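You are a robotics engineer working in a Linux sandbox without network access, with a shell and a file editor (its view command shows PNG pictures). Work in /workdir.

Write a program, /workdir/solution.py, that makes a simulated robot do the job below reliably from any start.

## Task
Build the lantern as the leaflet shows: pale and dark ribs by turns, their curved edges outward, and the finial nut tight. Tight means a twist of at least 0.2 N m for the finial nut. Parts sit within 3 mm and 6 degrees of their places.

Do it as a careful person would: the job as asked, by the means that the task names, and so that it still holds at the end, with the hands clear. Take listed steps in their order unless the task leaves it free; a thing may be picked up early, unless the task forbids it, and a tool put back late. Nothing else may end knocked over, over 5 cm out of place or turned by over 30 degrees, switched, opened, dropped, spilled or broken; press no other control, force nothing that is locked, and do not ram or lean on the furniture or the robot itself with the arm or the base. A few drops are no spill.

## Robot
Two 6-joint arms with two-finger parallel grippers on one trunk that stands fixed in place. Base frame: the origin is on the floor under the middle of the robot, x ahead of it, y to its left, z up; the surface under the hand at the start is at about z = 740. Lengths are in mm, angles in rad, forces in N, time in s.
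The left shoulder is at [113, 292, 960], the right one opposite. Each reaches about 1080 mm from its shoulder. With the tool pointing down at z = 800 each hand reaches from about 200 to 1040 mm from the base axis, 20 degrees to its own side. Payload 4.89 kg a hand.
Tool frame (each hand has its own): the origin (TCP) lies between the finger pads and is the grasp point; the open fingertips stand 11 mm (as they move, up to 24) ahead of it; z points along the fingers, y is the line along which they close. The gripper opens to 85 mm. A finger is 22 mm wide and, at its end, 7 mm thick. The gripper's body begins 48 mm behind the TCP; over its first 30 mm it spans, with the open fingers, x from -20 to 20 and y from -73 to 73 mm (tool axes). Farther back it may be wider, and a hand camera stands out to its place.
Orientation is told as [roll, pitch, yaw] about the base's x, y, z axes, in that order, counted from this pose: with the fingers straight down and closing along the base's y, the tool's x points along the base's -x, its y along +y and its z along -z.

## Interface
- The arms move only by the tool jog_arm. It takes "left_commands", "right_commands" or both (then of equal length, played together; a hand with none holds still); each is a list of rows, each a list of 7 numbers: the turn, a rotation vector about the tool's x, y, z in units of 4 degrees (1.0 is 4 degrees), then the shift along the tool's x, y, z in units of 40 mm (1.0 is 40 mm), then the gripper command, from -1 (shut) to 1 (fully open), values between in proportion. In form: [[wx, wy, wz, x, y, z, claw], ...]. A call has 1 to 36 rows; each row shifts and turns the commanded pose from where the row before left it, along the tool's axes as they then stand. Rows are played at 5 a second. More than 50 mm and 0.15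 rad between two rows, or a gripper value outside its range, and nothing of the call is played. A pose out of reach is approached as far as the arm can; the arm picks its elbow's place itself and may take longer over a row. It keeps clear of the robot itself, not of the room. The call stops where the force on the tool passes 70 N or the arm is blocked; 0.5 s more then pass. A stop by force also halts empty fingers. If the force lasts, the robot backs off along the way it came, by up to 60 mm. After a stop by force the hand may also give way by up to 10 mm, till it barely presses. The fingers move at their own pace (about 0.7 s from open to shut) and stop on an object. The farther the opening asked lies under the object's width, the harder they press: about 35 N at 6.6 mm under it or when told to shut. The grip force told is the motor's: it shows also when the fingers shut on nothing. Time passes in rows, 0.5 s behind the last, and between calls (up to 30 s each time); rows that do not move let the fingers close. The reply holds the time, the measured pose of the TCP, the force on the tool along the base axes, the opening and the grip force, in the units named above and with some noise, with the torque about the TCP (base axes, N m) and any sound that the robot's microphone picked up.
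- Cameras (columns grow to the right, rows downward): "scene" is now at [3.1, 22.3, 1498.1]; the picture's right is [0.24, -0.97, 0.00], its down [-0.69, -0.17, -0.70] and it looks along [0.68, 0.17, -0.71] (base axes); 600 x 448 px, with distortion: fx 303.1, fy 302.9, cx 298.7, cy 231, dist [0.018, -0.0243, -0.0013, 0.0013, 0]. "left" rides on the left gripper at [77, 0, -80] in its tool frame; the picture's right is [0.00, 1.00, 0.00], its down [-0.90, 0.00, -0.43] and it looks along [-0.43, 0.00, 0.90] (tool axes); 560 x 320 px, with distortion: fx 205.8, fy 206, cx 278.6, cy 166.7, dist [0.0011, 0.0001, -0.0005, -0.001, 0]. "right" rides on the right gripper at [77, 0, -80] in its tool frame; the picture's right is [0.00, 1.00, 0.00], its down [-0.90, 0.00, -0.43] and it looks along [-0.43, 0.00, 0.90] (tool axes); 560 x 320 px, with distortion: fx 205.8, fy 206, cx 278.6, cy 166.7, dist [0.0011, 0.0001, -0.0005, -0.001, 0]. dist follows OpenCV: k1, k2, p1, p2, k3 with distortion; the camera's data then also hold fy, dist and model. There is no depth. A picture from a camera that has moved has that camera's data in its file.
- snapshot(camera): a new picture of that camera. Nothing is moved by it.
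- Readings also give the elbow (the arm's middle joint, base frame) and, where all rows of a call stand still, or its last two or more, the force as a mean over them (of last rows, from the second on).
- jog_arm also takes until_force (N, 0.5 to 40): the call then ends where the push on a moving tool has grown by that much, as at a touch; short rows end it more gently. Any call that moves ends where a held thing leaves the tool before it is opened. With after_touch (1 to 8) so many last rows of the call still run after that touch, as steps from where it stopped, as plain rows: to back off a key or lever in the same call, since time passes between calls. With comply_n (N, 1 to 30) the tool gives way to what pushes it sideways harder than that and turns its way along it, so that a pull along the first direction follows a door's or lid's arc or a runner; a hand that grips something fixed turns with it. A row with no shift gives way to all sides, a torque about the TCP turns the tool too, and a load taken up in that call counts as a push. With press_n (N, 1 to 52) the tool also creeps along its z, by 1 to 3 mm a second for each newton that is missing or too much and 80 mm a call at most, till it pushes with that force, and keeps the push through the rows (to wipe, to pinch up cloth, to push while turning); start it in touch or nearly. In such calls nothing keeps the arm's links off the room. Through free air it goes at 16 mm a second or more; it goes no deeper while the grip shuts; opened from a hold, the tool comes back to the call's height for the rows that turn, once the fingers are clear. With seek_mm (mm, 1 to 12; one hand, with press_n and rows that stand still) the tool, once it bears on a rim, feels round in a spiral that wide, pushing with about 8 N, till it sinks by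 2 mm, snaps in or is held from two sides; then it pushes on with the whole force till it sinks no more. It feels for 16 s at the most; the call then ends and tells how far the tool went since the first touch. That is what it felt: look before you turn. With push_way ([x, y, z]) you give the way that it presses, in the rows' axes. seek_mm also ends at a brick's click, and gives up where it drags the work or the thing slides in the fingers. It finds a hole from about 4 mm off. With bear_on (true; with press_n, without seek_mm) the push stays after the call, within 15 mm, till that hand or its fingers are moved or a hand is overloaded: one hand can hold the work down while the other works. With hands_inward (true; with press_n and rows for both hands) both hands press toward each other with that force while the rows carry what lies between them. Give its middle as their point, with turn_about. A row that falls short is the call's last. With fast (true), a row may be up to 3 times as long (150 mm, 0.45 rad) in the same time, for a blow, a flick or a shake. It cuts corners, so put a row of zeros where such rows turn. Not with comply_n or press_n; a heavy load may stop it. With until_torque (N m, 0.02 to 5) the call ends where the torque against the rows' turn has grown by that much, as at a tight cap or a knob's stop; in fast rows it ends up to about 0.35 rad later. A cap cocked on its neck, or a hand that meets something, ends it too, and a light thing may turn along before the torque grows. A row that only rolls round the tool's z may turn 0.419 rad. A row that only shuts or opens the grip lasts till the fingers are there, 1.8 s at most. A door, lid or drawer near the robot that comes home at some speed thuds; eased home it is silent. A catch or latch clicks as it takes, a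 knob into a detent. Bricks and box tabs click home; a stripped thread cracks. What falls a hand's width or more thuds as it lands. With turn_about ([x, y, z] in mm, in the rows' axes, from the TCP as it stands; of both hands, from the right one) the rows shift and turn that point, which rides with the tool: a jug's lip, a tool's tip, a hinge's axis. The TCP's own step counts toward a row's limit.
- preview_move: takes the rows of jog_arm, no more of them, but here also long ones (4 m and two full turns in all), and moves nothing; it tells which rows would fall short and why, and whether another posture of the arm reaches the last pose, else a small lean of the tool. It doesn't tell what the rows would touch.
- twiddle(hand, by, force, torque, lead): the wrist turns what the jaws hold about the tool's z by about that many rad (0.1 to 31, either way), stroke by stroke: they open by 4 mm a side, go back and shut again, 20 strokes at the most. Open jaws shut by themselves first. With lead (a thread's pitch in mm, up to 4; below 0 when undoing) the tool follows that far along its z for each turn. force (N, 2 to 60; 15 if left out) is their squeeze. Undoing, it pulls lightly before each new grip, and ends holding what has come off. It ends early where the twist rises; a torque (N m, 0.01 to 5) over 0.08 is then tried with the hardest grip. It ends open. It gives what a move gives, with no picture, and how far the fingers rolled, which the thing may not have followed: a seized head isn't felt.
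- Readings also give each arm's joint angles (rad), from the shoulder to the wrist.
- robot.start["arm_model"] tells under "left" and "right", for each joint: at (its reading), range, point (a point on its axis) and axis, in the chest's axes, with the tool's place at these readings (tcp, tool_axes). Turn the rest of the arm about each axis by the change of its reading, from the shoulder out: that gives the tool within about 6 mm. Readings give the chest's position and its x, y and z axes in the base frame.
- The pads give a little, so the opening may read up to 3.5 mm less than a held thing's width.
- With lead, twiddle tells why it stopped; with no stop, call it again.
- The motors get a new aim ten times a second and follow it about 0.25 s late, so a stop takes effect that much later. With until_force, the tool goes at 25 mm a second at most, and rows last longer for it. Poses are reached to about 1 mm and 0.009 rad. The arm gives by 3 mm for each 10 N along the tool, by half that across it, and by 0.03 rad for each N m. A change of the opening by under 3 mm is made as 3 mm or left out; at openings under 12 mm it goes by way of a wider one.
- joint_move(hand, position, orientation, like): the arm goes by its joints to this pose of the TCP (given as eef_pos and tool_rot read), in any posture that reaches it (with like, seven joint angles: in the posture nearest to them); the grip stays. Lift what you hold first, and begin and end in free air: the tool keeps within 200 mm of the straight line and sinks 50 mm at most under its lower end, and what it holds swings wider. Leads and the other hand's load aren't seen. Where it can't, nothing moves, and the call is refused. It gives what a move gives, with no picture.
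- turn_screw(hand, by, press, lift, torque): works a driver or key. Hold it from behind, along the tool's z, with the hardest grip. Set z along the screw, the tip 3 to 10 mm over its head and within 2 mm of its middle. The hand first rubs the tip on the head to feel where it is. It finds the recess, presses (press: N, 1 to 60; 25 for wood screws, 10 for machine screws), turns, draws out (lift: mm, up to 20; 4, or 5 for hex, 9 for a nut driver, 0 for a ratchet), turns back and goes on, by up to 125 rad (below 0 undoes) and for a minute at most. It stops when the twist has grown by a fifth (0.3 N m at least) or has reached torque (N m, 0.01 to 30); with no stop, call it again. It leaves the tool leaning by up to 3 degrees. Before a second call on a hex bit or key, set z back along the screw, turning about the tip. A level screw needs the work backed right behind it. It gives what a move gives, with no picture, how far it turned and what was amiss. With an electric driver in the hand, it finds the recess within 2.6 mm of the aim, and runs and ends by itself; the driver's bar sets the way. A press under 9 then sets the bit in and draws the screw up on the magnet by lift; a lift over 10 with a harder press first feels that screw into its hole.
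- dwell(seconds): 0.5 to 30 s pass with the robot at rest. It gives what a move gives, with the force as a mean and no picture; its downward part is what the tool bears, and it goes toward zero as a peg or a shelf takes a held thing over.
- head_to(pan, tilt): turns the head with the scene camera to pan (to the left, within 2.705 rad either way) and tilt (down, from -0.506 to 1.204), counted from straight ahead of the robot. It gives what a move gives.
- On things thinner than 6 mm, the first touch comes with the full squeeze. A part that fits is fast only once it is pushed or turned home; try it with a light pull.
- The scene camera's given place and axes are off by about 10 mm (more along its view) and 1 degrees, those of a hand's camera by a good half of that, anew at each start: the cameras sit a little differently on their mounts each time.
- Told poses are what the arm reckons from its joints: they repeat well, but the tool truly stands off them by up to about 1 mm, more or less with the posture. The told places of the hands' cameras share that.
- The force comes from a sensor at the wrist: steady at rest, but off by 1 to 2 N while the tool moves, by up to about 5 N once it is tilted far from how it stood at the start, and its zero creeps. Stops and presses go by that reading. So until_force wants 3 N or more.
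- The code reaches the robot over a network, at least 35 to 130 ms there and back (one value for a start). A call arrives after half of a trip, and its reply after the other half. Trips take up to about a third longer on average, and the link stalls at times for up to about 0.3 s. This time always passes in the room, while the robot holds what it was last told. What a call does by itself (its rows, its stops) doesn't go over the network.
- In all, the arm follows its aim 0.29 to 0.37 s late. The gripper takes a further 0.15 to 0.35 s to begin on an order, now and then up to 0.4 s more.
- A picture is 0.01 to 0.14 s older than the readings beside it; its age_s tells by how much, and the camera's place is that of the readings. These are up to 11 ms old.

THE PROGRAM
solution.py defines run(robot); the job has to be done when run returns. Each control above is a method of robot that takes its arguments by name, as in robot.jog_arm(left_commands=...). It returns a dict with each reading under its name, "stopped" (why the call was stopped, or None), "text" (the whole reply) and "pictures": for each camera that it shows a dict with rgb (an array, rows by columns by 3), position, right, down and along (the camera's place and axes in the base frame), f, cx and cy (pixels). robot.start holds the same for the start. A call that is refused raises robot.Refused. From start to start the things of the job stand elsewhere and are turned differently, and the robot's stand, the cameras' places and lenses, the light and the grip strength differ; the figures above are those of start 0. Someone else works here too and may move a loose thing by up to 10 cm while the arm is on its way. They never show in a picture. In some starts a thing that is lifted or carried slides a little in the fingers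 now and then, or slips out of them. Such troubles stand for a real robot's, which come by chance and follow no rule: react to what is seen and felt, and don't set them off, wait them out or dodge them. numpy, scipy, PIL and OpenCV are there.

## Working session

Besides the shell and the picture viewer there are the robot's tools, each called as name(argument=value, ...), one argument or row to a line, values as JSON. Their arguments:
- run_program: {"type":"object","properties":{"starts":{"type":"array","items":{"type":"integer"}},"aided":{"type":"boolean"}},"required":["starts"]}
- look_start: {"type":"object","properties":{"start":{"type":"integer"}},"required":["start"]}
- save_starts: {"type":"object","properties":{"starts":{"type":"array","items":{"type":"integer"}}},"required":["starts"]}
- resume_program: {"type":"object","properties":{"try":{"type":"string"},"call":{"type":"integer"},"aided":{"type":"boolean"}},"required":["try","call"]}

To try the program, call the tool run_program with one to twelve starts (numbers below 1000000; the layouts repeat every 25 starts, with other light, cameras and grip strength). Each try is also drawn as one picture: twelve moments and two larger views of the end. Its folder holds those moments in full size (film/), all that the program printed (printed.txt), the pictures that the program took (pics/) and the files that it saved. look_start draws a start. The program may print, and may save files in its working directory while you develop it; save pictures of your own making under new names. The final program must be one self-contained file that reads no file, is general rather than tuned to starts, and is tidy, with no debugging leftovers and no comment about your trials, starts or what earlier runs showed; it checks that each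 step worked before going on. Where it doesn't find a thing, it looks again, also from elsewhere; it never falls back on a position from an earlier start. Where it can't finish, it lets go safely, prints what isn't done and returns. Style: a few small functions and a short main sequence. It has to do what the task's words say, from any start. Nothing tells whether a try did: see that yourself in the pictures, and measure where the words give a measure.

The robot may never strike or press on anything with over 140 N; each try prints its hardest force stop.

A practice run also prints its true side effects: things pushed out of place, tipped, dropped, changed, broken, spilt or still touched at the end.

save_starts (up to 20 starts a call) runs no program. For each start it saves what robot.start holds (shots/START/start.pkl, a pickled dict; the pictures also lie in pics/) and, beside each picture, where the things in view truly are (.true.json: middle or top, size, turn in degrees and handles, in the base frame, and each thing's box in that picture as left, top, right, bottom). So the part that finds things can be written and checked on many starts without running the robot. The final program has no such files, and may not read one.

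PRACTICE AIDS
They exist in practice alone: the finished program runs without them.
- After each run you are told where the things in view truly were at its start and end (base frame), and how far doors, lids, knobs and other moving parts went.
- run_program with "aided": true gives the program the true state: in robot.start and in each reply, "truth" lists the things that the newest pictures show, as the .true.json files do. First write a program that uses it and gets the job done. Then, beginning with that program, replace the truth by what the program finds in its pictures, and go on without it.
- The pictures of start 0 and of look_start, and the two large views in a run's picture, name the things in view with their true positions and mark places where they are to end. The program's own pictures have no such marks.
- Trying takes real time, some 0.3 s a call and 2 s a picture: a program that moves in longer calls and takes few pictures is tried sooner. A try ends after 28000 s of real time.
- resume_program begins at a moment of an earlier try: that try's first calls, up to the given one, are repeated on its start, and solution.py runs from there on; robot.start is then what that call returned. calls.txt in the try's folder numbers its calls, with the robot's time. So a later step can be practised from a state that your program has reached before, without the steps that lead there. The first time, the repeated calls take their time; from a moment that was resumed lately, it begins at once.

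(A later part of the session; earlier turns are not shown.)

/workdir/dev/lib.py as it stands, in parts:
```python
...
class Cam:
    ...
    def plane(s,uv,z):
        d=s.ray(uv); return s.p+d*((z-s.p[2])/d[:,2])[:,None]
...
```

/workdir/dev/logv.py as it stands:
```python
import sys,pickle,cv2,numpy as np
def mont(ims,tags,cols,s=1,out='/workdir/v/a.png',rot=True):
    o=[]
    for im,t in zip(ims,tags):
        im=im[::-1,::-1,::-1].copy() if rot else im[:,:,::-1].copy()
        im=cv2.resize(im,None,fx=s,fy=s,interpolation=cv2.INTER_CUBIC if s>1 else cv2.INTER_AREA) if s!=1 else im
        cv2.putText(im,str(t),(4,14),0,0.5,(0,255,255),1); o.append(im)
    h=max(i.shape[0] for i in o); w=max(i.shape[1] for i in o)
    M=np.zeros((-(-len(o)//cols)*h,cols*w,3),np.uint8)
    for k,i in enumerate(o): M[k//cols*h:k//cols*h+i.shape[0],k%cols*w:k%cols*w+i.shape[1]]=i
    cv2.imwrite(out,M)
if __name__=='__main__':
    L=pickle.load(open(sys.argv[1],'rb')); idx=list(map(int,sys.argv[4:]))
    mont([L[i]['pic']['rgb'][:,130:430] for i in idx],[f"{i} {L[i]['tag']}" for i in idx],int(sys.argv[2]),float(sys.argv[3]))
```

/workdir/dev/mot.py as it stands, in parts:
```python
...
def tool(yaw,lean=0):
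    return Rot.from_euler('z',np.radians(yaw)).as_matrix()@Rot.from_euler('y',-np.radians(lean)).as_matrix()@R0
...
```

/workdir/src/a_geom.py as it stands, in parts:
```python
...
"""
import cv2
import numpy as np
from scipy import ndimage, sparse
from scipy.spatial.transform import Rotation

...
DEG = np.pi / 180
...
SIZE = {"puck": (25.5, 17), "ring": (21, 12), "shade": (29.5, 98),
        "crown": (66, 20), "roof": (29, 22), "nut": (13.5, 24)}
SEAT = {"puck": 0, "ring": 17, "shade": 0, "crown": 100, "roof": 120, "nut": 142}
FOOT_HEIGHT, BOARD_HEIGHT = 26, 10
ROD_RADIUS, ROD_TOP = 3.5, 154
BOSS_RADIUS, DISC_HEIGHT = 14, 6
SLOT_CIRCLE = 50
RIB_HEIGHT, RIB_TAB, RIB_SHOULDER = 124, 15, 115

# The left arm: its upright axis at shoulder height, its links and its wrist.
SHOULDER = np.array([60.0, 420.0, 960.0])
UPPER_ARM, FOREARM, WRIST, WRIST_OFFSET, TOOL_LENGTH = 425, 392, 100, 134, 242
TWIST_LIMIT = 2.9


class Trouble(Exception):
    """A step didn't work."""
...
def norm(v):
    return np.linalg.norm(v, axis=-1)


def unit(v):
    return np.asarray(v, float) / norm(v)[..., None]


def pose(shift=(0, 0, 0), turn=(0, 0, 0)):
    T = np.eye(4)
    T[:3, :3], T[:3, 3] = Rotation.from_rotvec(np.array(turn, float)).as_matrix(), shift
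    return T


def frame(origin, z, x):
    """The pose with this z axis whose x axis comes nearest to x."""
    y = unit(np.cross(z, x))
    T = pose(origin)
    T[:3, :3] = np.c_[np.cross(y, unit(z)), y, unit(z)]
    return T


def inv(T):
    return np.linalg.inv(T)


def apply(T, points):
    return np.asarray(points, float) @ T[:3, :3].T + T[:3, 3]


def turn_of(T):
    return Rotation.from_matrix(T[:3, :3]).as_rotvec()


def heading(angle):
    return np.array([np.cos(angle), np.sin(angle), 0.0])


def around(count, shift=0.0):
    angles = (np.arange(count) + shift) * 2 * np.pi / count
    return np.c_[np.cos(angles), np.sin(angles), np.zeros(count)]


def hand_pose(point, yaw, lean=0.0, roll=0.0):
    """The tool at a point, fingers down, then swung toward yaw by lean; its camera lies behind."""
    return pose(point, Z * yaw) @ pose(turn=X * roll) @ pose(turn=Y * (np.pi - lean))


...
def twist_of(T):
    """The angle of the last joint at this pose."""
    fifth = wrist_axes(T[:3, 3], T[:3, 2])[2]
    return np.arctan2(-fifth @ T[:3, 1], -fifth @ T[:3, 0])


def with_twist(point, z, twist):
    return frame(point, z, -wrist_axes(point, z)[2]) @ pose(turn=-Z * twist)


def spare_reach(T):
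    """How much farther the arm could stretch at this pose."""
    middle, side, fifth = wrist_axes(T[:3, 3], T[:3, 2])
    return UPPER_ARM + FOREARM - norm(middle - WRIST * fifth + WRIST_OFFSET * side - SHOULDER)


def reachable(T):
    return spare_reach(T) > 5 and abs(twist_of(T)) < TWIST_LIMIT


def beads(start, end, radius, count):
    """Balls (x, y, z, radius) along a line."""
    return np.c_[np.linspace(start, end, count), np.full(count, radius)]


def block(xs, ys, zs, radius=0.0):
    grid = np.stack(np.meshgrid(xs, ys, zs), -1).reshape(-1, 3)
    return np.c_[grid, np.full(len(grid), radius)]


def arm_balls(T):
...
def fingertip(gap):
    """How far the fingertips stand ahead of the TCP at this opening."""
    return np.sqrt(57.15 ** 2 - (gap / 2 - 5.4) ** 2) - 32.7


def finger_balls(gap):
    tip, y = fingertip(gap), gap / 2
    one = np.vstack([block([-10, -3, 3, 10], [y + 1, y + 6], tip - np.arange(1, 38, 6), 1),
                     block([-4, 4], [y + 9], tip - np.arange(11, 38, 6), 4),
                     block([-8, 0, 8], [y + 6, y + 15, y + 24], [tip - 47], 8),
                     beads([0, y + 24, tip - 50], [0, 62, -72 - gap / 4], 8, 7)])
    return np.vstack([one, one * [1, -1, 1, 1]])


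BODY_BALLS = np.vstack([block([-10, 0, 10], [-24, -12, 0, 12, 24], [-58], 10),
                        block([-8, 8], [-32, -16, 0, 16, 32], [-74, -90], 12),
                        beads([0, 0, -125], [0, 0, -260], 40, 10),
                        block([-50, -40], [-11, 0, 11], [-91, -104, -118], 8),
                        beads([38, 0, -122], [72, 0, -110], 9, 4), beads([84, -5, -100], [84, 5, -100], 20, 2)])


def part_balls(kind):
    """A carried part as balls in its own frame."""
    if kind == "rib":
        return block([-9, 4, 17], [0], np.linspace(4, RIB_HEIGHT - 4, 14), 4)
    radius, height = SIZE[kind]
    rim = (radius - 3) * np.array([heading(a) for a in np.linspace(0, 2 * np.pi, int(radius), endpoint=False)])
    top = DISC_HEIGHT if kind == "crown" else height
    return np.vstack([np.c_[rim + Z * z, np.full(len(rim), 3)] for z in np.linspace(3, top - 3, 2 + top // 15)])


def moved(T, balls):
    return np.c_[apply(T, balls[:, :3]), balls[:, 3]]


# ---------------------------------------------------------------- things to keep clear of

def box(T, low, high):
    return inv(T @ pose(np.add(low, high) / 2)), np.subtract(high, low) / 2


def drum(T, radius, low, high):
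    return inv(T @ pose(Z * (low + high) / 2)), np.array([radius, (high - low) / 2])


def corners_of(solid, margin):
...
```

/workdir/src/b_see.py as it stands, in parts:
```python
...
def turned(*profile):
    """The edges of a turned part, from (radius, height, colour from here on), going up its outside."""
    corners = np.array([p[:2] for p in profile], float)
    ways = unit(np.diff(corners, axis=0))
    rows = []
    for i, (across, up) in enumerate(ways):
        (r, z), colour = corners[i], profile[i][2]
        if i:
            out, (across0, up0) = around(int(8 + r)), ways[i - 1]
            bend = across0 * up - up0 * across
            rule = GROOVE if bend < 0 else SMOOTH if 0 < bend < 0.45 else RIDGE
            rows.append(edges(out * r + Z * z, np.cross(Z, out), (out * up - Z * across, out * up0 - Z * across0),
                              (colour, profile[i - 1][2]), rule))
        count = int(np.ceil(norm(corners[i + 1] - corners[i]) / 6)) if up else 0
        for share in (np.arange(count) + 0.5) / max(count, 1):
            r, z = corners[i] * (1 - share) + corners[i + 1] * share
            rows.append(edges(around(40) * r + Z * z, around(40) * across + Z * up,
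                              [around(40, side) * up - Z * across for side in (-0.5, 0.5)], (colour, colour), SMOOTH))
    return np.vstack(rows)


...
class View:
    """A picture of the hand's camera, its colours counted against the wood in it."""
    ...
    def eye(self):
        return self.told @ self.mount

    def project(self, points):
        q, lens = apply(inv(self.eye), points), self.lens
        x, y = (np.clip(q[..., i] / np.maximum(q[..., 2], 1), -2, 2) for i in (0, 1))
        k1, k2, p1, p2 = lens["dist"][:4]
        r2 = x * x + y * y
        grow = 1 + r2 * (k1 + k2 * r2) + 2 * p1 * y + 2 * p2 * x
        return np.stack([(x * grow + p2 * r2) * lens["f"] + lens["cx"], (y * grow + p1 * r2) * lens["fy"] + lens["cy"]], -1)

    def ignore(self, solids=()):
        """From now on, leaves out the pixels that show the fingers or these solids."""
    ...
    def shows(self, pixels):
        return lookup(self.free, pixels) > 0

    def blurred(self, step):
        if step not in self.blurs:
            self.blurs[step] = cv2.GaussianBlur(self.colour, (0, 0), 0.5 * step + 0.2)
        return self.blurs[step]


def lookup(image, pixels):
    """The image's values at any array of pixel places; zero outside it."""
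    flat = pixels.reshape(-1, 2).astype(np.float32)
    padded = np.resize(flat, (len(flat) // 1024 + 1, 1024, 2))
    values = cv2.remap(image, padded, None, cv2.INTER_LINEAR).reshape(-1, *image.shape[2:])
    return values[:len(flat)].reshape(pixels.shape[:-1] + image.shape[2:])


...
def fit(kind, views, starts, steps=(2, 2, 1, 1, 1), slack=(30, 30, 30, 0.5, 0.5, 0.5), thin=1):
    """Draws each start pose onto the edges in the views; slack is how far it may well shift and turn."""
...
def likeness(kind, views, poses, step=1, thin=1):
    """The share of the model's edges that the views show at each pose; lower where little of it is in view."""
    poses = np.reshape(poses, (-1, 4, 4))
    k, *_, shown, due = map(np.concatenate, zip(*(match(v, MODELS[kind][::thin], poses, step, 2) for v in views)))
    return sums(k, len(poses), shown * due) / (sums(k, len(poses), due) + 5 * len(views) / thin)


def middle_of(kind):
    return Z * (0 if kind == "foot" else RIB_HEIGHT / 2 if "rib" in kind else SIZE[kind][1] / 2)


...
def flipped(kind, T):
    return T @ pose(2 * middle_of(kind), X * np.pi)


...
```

```bash
cd /workdir
python3 - <<'EOF'
g=open('src/a_geom.py').read()
g=g.replace("SLOT_CIRCLE = 50\n","SLOT_CIRCLE = 50\nRACKS, RACK_SLOTS = (-255, 255), (-45, 5, 55, 105)\n")
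g=g.replace("TWIST_LIMIT = 2.9\n","TWIST_LIMIT = 2.85\nCAMERA = np.array([77.0, 0, -80])\nWIDE_OPEN = 85\n")
g=g.replace('''def heading(angle):''','''def tilt_of(direction):
    return np.arccos(np.clip(direction[2], -1, 1))


def up(T, height):
    return pose(Z * height) @ T


def back(T, distance):
    return T @ pose(-Z * distance)


def heading(angle):''')
g=g.replace('''def hand_pose(point, yaw, lean=0.0, roll=0.0):''','''def hand_pose(point, yaw, lean=0.0):''').replace(" @ pose(turn=X * roll)","")
i=g.index("def finger_balls(gap):")
g=g[:i]+'''def finger_balls(gap):
    tip, y = fingertip(gap), gap / 2
    one = np.vstack([block([-10, -3, 3, 10], [y + 1, y + 6], tip - np.array([1, 7, 14, 22]), 1),
                     block([-4, 4], [y + 6], tip - np.array([12, 20, 28, 36]), 7),
                     block([-8, 0, 8], [y + 6, y + 15, y + 24], [tip - 47], 8),
                     beads([0, y + 24, tip - 50], [0, 62, -72 - gap / 4], 8, 7)])
    return np.vstack([one, one * [1, -1, 1, 1]])


BODY_BALLS = np.vstack([block([-10, 0, 10], [-24, -12, 0, 12, 24], [-58], 10),
                        block([-8, 8], [-32, -16, 0, 16, 32], [-74, -90], 12),
                        beads([0, 0, -125], [0, 0, -260], 40, 10),
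                        block([-50, -40], [-11, 0, 11], [-91, -104, -118], 8),
                        beads([38, 0, -122], [72, 0, -110], 9, 4), beads([84, -5, -100], [84, 5, -100], 20, 2)])


def part_balls(kind):
    """A carried part as balls in its own frame."""
    if "rib" in kind:
        return block([-10, 4, 17], [0], np.linspace(4, RIB_HEIGHT - 4, 14), 4)
    radius, height = SIZE[kind]
    rim, top = (radius - 3) * around(int(radius)), DISC_HEIGHT if kind == "crown" else height
    return np.vstack([np.c_[rim + Z * z, np.full(len(rim), 3)] for z in np.linspace(3, top - 3, 2 + top // 15)])


def moved(T, balls):
    return np.c_[apply(T, balls[:, :3]), balls[:, 3]]


def hand_balls(poses, gap, load=()):
    """The hand, what it carries and the arm at each of these poses."""
    balls = np.vstack([BODY_BALLS, finger_balls(gap), *load])
    return np.vstack([part for T in poses for part in (moved(T, balls), arm_balls(T))])


def between(A, B, step=40, angle=0.12):
    """Tool poses from A (left out) to B, such that the last joint keeps within its range."""
    a, b = twist_of(A), twist_of(B)
    swing = norm(A[:3, 2] - B[:3, 2])
    turn = max(norm(turn_of(inv(A) @ B)), abs(b - a)) + swing / 4
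    count = int(max(norm(B[:3, 3] - A[:3, 3]) / step, turn / angle)) + 1
    return [with_twist(A[:3, 3] * (1 - s) + B[:3, 3] * s, unit(A[:3, 2] * (1 - s) + B[:3, 2] * s), a + (b - a) * s)
            for s in np.arange(1, count + 1) / count]


# ---------------------------------------------------------------- things to keep clear of

def box(T, low, high):
    """A solid: the way into its own frame, its half sizes, and whether it is round."""
    return inv(T @ pose(np.add(low, high) / 2)), np.subtract(high, low) / 2, False


def drum(T, radius, low, high):
    return box(T, (-radius, -radius, low), (radius, radius, high))[:2] + (True,)


def corners_of(solid, margin):
    to_solid, half, is_round = solid
    rim = around(16) if is_round else around(4, 0.5) * np.sqrt(2)
    return apply(inv(to_solid), np.vstack([rim + Z, rim - Z]) * (half + margin))


def solids_of(kind, T):
    if "rib" in kind:
        return [box(T, (-14, -3, RIB_TAB), (21, 3, RIB_SHOULDER)), box(T, (-8, -3, 0), (8, 3, RIB_HEIGHT))]
    radius, height = SIZE[kind]
    if kind in ("crown", "roof"):
        return [drum(T, radius, 0, DISC_HEIGHT + (kind == "roof") * 5), drum(T, BOSS_RADIUS, 0, height)]
    return [drum(T, radius, 0, height)]


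def distances(balls, solid):
    to_solid, half, is_round = solid
    x, y, z = np.abs(apply(to_solid, balls[:, :3])).T
    out = np.array([np.hypot(x, y) - half[0], z - half[2]] if is_round else [x - half[0], y - half[1], z - half[2]])
    return np.sqrt(np.square(np.maximum(out, 0)).sum(0)) + np.minimum(out.max(0), 0) - balls[:, 3]


def clearance(balls, solids):
    """The least distance between these balls and these solids."""
    return min(distances(balls, solid).min() for solid in solids)


def apart(balls, others):
    """The least distance between two sets of balls."""
    return (cdist(balls[:, :3], others[:, :3]) - balls[:, 3:] - others[:, 3]).min(initial=np.inf)
'''
g=g.replace("from scipy.spatial.transform","from scipy.spatial.distance import cdist\nfrom scipy.spatial.transform")
g=g.replace('''def turn_of(T):''','''def turn_of(T):''')
open('src/a_geom.py','w').write(g)
s=open('src/b_see.py').read()
s=s.replace("for i, (across, up) in enumerate(ways):","for i, (across, rise) in enumerate(ways):").replace("(across0, up0)","(across0, rise0)").replace("across0 * up - up0 * across","across0 * rise - rise0 * across").replace("(out * up - Z * across, out * up0 - Z * across0)","(out * rise - Z * across, out * rise0 - Z * across0)").replace("if up else 0","if rise else 0").replace("+ Z * up,","+ Z * rise,").replace("side) * up - Z","side) * rise - Z")
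s+='''

def levelled(kind, T):
    """The nearest pose in which the part would rest on a level surface."""
    axis = T[:3, np.argmax(np.abs(T[2, :3]))] if "rib" in kind else T[:3, 2]
    if tilt_of(np.abs(axis)) > 45 * DEG:
        axis = unit(Z - axis * axis[2])
    middle = apply(T, middle_of(kind))
    return pose(middle, np.cross(axis * np.sign(axis[2]), Z)) @ pose(-middle) @ T


def refine(kind, views, T):
    """The pose near T, either way up, that the views show best, and its likeness; a level one is favoured."""
    poses = fit(kind, views, [T] if kind == "shade" else [T, flipped(kind, T)])
    best = poses[np.argmax(likeness(kind, views, poses))]
    level = fit(kind, views, levelled(kind, best), (1, 1), (9, 9, 9, 1e-3, 1e-3, 1e-3))[0]
    free_score, level_score = likeness(kind, views, [best, level])
    return (level, level_score) if level_score > free_score - 0.02 else (best, free_score)
'''
open('src/b_see.py','w').write(s)
EOF
cat > src/c_bench.py <<'EOF'


# ---------------------------------------------------------------- what is where

class Part:
    """A loose part, where it was last seen or put, and whether that has been checked."""

    def __init__(self, kind, T, sure=False):
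        self.kind, self.pose, self.sure = kind, T, sure

    @property
    def middle(self):
        return apply(self.pose, middle_of(self.kind))


class Bench:
    """The kit's board (x along it, y away from the robot, z = 0 on its top) and all that is on and around it."""

    GRID = np.moveaxis(np.mgrid[-500:521:10, -100:471:10, -BOARD_HEIGHT:271:10], 0, -1)

    def __init__(self, foot, board):
        self.foot, self.board, self.parts = foot, board, []
        self.racks = [box(board, (u - 13, -65, 0), (u + 13, 125, 16)) for u in RACKS]
        self.flats = [box(board, (-900, -900, -200), (900, 900, -BOARD_HEIGHT)),
                      box(board, (-340, -105, -BOARD_HEIGHT), (340, 175, 0))]
        self.to_clutter = np.full(self.GRID.shape[:3], 999.0)
        self.right_hand = np.zeros((0, 4))

    def surfaces(self):
        return self.flats + [drum(self.foot, 66, -FOOT_HEIGHT, 0)]

    def things(self, but=None):
        clips = [box(self.board @ pose(turn=Z * a * DEG), (66, -10, 0), (74, 10, 16)) for a in (45, 135, 225, 315)]
        parts = [solid for part in self.parts if part is not but for solid in solids_of(part.kind, part.pose)]
        return self.racks + clips + [drum(self.foot, ROD_RADIUS, 0, ROD_TOP)] + parts

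    def room(self, balls, but=None):
        """How far these balls are from all things but one part, the surfaces aside."""
        cells = (apply(inv(self.board), balls[:, :3]) - self.GRID[0, 0, 0]) / 10
        clutter = ndimage.map_coordinates(self.to_clutter, cells.T, order=0, cval=999) - balls[:, 3]
        return min(clearance(balls, self.things(but)), clutter.min(), apart(balls, self.right_hand))

    def carve(self, views):
        """Maps what else stands on the table: columns in which no view sees through to bare wood."""
        wood = seen = False
        for view in views:
            view.ignore(self.things())
            light, green, blue = view.blurred(1).transpose(2, 0, 1)
            bare = ndimage.binary_erosion((light > 0.45) & (abs(green) < 0.2) & (abs(blue) < 0.25)) * view.free
            pixels = view.project(apply(self.board, self.GRID))
            wood, seen = wood | (lookup(bare, pixels) > 0), seen | view.shows(pixels[:, :, :1])
        ground = np.c_[apply(self.board, self.GRID[:, :, 0].reshape(-1, 3)), np.full(seen.size, 20)]
        known = np.min([distances(ground, solid) for solid in self.flats[1:] + self.things()], 0) < 0
        filled = np.logical_and.accumulate(~wood & seen & ~known.reshape(seen.shape), 2)
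        if filled.any():
            self.to_clutter = ndimage.distance_transform_edt(~filled, 10) - 10

    def spots(self, step=20, wide=False):
        """Points on the table, the board and the foot."""
        reach = 1.6 if wide else 1
        points = apply(self.board, block(np.arange(-400 * reach, 401 * reach, step), np.arange(-140, 341, step), [-4])[:, :3])
        points[norm((points - self.foot[:3, 3])[:, :2]) < 66, 2] = self.foot[2, 3]
        return points

    def free_spots(self, part):
        """Places on the board where the part could be set down, the roomiest first."""
        radius = 66 if "rib" in part.kind else SIZE[part.kind][0]
        points = apply(self.board, block(np.arange(-200, 201, 20), np.arange(-80 + radius, 161 - radius, 20), [0])[:, :3])
        balls = np.c_[points + Z * 15, np.full(len(points), radius)]
        room = np.min([distances(balls, solid) for solid in self.surfaces()[2:] + self.things(part)], 0)
        order = np.argsort(norm(points - SHOULDER) / 10 - np.minimum(room, 50))
        return points[order[room[order] > 10]]

    def seats(self, part):
        """The poses that the part may take in the lantern."""
        turns = [self.foot @ pose(turn=Z * k * np.pi / 4) for k in range(8)]
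        if "rib" not in part.kind:
            seats = [up(T, SEAT[part.kind]) for T in turns]
            return seats + [flipped(part.kind, T) for T in seats if part.kind == "shade"]
        slots = [T @ pose([SLOT_CIRCLE, 0, -RIB_TAB]) for T in turns[part.kind == "pale rib"::2]]
        return [T for T in slots if not any(same_place(other.kind, other.pose, T, 6) for other in self.parts
                                            if other is not part and "rib" in other.kind)]

    def seated(self, part):
        return any(same_place(part.kind, part.pose, T, 3) for T in self.seats(part))


def same_place(kind, A, B, within):
    """Whether two poses of a part differ by less than so many mm, and twice as many degrees."""
    D = inv(A) @ B
    turn = norm(turn_of(D)) if "rib" in kind else tilt_of(D[:3, 2])
    return norm(apply(D, middle_of(kind)) - middle_of(kind)) < within and turn < 2 * within * DEG


# ---------------------------------------------------------------- planning grips and paths

Grip = namedtuple("Grip", "pose width cost")  # The pose is the tool's in the part's frame.
APPROACH, LIFT, HOVER, SLIDE = 60, 45, 26, 20
LEANS = np.arange(-50, 51, 10) * DEG
FINGERTIP_HEIGHTS = {"puck": (2, 6), "ring": (2, 5), "shade": (70,), "crown": (8, 11), "roof": (1.5, 3), "nut": (2, 6)}


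def grips_at(floor, width, cost, leans=LEANS, corner=9):
    """Grips that close along the y of the frame floor, with the pads' lowest corner in its xy plane."""
    for lean in leans:
        x = corner * np.clip(lean / 0.45, -1, 1)
        tips = hand_pose(Z * (11 - abs(x)) * abs(np.sin(lean)), 0, lean)
        yield Grip(floor @ tips @ pose([-x, 0, -fingertip(width)]), width, cost)


def rib_grips():
    floors = [(frame([0, 0, 97], Z, X), 6, 0), (frame([0, 0, 27], -Z, X), 6, 4)]
    for side in (1, -1):
        floors += [(frame([3.5 - side * 2, 0, z], X * side, Z), 6, 2) for z in (25, 62, 85, 105)]
        for z in (30, 50, 65, 82, 97):
            belly = 21 - 10 * ((z - 65) / 50) ** 2
            floors.append((frame([(belly - 14) / 2, -1.7 * side, z], Y * side, Z), belly + 14, abs(z - 75) / 5))
    for floor, width, cost in floors:
        for turn in (0, np.pi):
            yield from grips_at(floor @ pose(turn=Z * turn), width, cost, corner=9 * (width > 6))


def round_grips(kind):
    width = 2 * (BOSS_RADIUS if kind == "crown" else SIZE[kind][0])
    heights = FINGERTIP_HEIGHTS[kind]
    for turn in np.arange(24) * 15 * DEG:
        spin = pose(turn=Z * turn)
        for cost, height in enumerate(heights):
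            yield from grips_at(up(spin, height), width, 5 * cost, corner=4 if kind == "nut" else 9)
        if kind == "crown":
            continue
        if kind != "shade":
            yield from grips_at(flipped(kind, spin) @ pose(Z * 2), width, 0, LEANS[1::2])
        else:
            yield from grips_at(flipped(kind, spin) @ pose(Z * heights[0]), width, 0)
        for along in (Z, -Z):
            yield from grips_at(spin @ frame(middle_of(kind) - 8 * X, X, along), width, 5, [0])


@lru_cache(None)
def grips_of(kind):
    return list(rib_grips() if "rib" in kind else round_grips(kind))


def strain(T):
    """What speaks against a tool pose: leaning, and a last joint near its limit."""
    return tilt_of(-T[:3, 2]) / (4 * DEG) + twist_of(T) ** 2


def in_reach(T, rise):
    return tilt_of(-T[:3, 2]) < 56 * DEG and all(map(reachable, (T, back(T, APPROACH), up(T, rise))))


def room_for(bench, part, T, width, opening, rise):
    """The room that the hand has at T, coming open along its fingers and leaving shut upward, or the other way round."""
    balls = np.vstack([hand_balls([back(T, d) for d in (0, 15, 35, APPROACH)], opening),
                       hand_balls([up(T, h) for h in np.linspace(0, rise, 2 + int(rise / 35))], width)])
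    return bench.room(balls, part) if clearance(balls, bench.surfaces()) > -0.3 else -1


def picks(bench, part, grips):
    """The grips by which the part can be taken where it is, with the opening to come with, the best first."""
    found = []
    for grip in sorted(grips, key=lambda grip: grip.cost + strain(part.pose @ grip.pose)):
        T = part.pose @ grip.pose
        cost = grip.cost + strain(T)
        while found and found[0][0] <= cost:
            yield found.pop(0)[1:]
        for spare, extra in ((20, 0), (9, 10)) if in_reach(T, LIFT) else ():
            opening = min(grip.width + spare, WIDE_OPEN)
            room = room_for(bench, part, T, grip.width, opening, LIFT)
            if room > 1.5 and clearance(hand_balls([T], opening), solids_of(part.kind, part.pose)) > 0.5:
                found.append((cost + extra + max(0, 14 - room), grip, opening))
                found.sort(key=lambda entry: entry[0])
                break
    yield from (entry[1:] for entry in found)


def depth_of(bench, kind, target):
    """How far a part has to go straight down to reach this place."""
    if not norm((target - bench.foot)[:2, 3]) < 66:
        return 0
    return RIB_TAB if "rib" in kind else ROD_TOP - SEAT[kind]


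def best_place(bench, part, grip, targets):
    """Of these places for the part, one where the hand can put it with this grip, or None."""
    reach = lambda target: norm(target[:2, 3] - part.pose[:2, 3]) / 20
    for target in sorted(targets, key=lambda target: strain(target @ grip.pose) + reach(target)):
        T, rise = target @ grip.pose, depth_of(bench, part.kind, target) + HOVER
        if in_reach(T, rise) and room_for(bench, part, T, grip.width, release_gap(grip), rise) > 2.5:
            return target
    return None


def release_gap(grip):
    return min(grip.width + 14, WIDE_OPEN)


def lifted(T, height):
    """The pose raised to this height, and drawn in as far as the arm needs."""
    T = up(T, max(0, height - T[2, 3]))
    while spare_reach(T) < 10:
        T = pose(5 * unit((SHOULDER - T[:3, 3]) * [1, 1, 0])) @ T
    return T


def detours(bench, A, B):
    """Ways from A to B: straight, round the lantern, then ever higher."""
    low, middle = max(A[2, 3], B[2, 3]), between(A, B, 1e9, 0.5)
    yield [B]
    for height in low + np.array([0, 25, 50, 85, 125, 175, 230]):
        a, b = lifted(A, height), lifted(B, height)
        yield [a, b, B]
        corners = [np.r_[bench.foot[:2, 3] + radius * way[:2], height] for radius in (125, 170) for way in around(12)]
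        length = lambda corner: norm(corner - a[:3, 3]) + norm(corner - b[:3, 3])
        for corner in sorted(corners, key=length)[:8] if height < low + 30 else ():
            yield [a, pose(corner - middle[len(middle) // 2][:3, 3]) @ middle[len(middle) // 2], b, B]


def clear_path(bench, A, B, gap, part=None, load=()):
    """The first of the detours that keeps the hand and its load well clear of everything."""
    def room(poses):
        balls = hand_balls(poses, gap, load)
        return min(bench.room(balls, part), clearance(balls, bench.surfaces()))

    for margin in (14, 5):
        least = lambda end, T: room([end]) - 2 + 0.15 * norm(T[:3, 3] - end[:3, 3])
        near_a, near_b = room([A]) - 2, room([B]) - 2
        for path in detours(bench, A, B):
            poses = [T for ends in zip([A] + path, path) for T in between(*ends, 12, 0.08)]
            needs = [min(margin, near_a + 0.1 * norm((T - A)[:3, 3]), near_b + 0.1 * norm((T - B)[:3, 3])) for T in poses]
            order = np.argsort(np.arange(len(poses)) % 5, kind="stable")
            if all(spare_reach(poses[i]) > 2 and room([poses[i]]) > needs[i] for i in order):
                return path
    raise Trouble("no clear way for the hand")


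def viewpoint(target, yaw, slant, distance):
    """The tool pose from which the camera has the target in the part of its picture that the fingers leave free."""
    camera = target - distance * hand_pose(target, yaw, slant)[:3, 2]
    return hand_pose(camera, yaw, slant - 12 * DEG) @ pose(-CAMERA)


def close_viewpoint(bench, part, now, taken):
    """A free pose with a clear sight of the part, from another side than the views already taken."""
    options = []
    for yaw in np.arange(12) * 30 * DEG:
        for slant, distance in ((25, 250), (40, 260), (50, 300), (12, 300), (30, 330)):
            T = viewpoint(part.middle, yaw, slant * DEG, distance)
            way = unit(apply(T, CAMERA) - part.middle)
            if reachable(T):
                alike = max([way @ unit(view.eye[:3, 3] - part.middle) - 0.75 for view in taken] + [0])
                hidden = -clearance(beads(part.middle + way * 20, part.middle + way * 200, 15, 12), bench.things(part))
                options.append((abs(twist_of(T) - twist_of(now)) + 25 * alike + distance / 50 + max(0, hidden) / 3, T))
    for _, T in sorted(options, key=lambda option: option[0]):
        if bench.room(hand_balls([T], WIDE_OPEN)) > 25:
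            return T
    raise Trouble(f"no place to look at the {part.kind} from")
EOF
sed -i '/least = lambda end, T: room/d' src/c_bench.py
sed -i 's/^import cv2$/from collections import namedtuple\nfrom functools import lru_cache\n\nimport cv2/' src/a_geom.py
cat > src/d_hand.py <<'EOF'


# ---------------------------------------------------------------- the hands

class Hand:
    """One arm. The right one mirrors the left, so its paths are planned in a mirror."""

    def __init__(self, robot, side):
        self.robot, self.side = robot, side
        self.mirror = np.diag([1.0, 1 if side == "left" else -1, 1, 1])
        self.mount = np.eye(4)
        self.part = self.grip = None
        self.read(robot.start)
        self.aim, self.opening = self.tool, WIDE_OPEN

    def read(self, reply):
        reading = lambda name: reply[f"{self.side}_{name}"]
        turn = Rotation.from_euler("xyz", reading("tool_rot")).as_rotvec()
        self.reply, self.tool = reply, pose(reading("eef_pos"), turn) @ pose(turn=Y * np.pi)
        self.gap, self.force = reading("finger_gap"), np.array(reading("contact_force"))

    def call(self, control, **arguments):
        try:
            self.read(getattr(self.robot, control)(**arguments))
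        except self.robot.Refused as refusal:
            self.aim = self.tool
            raise Trouble(f"{control} was refused: {refusal}")
        if self.reply.get("stopped"):
            self.aim = self.tool
        if self.part:
            self.part.pose = self.tool @ inv(self.grip.pose)
            if "left the tool" in (self.reply.get("stopped") or "") or self.gap < self.grip.width - 3.5:
                self.part = None
                raise Trouble("it slipped out of the fingers")

    def mirrored(self, T):
        return self.mirror @ T @ self.mirror

    def play(self, poses, **options):
        """Runs through poses that lie close together. Tells whether nothing stopped it."""
        for first in range(0, len(poses), 36):
            rows = []
            for T in poses[first:first + 36]:
                step, self.aim = inv(self.aim) @ T, T
                rows.append(np.r_[turn_of(step) / (4 * DEG), step[:3, 3] / 40, 2 * self.opening / WIDE_OPEN - 1].tolist())
            self.call("jog_arm", **{f"{self.side}_commands": rows}, **options)
            if self.reply["stopped"]:
                return False
        return True

    def line(self, A, B, step):
        return [self.mirrored(T) for T in between(self.mirrored(A), self.mirrored(B), step)]

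    def go(self, *path, step=40):
        """Moves through free air, resting a moment at each corner."""
        free = self.play([T for A, B in zip((self.aim,) + path, path) for T in self.line(A, B, step) + [B]])
        if free and norm((self.tool - self.aim)[:3, 3]) > 3:
            free = self.play([self.aim] * 4)
        if not free or norm((self.tool - self.aim)[:3, 3]) > 6:
            self.aim = self.tool
            raise Trouble(f"the {self.side} hand was held up")

    def feel(self, T, force, step=4):
        """Moves slowly toward T until it touches something. Tells whether it got there freely."""
        return self.play(self.line(self.aim, T, step), until_force=force)

    def settle(self, T, point):
        """Corrects the aim until this point of the tool's frame is, seen from above, where T puts it."""
        for _ in range(4):
            error = apply(T, point) - apply(self.tool, point)
            if norm(error[:2]) < 0.45:
                break
            self.play([pose(0.8 * error) @ self.aim])

    def seek(self):
        """Feels round for a hole under the held part and pushes it in."""
        self.play([self.aim] * 3, press_n=8, seek_mm=4, push_way=(-self.tool[2, :3]).tolist())
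        self.aim = self.tool

    def open(self, gap):
        self.part, self.opening = None, gap
        self.play([self.aim])

    def shut_on(self, part, width):
        self.opening = 0
        self.play([self.aim])
        for _ in range(3):
            if self.reply[f"{self.side}_finger_force"] < 10:
                self.play([self.aim] * 2)
        self.grip = Grip(inv(part.pose) @ self.tool, self.gap, 0)
        if abs(self.gap - width) > 3.5:
            self.grip = self.grip._replace(width=width)
            raise Trouble("the fingers didn't shut on it")
        self.part = part

    def look(self):
        self.call("snapshot", camera=self.side)
        return View(self.reply["pictures"][self.side], self.tool, self.gap, self.mount)
EOF
df -h /workdir | tail -1; du -sh runs
```

```text
/dev/vda        252G  2.3G   79G   3% /
855M	runs
```

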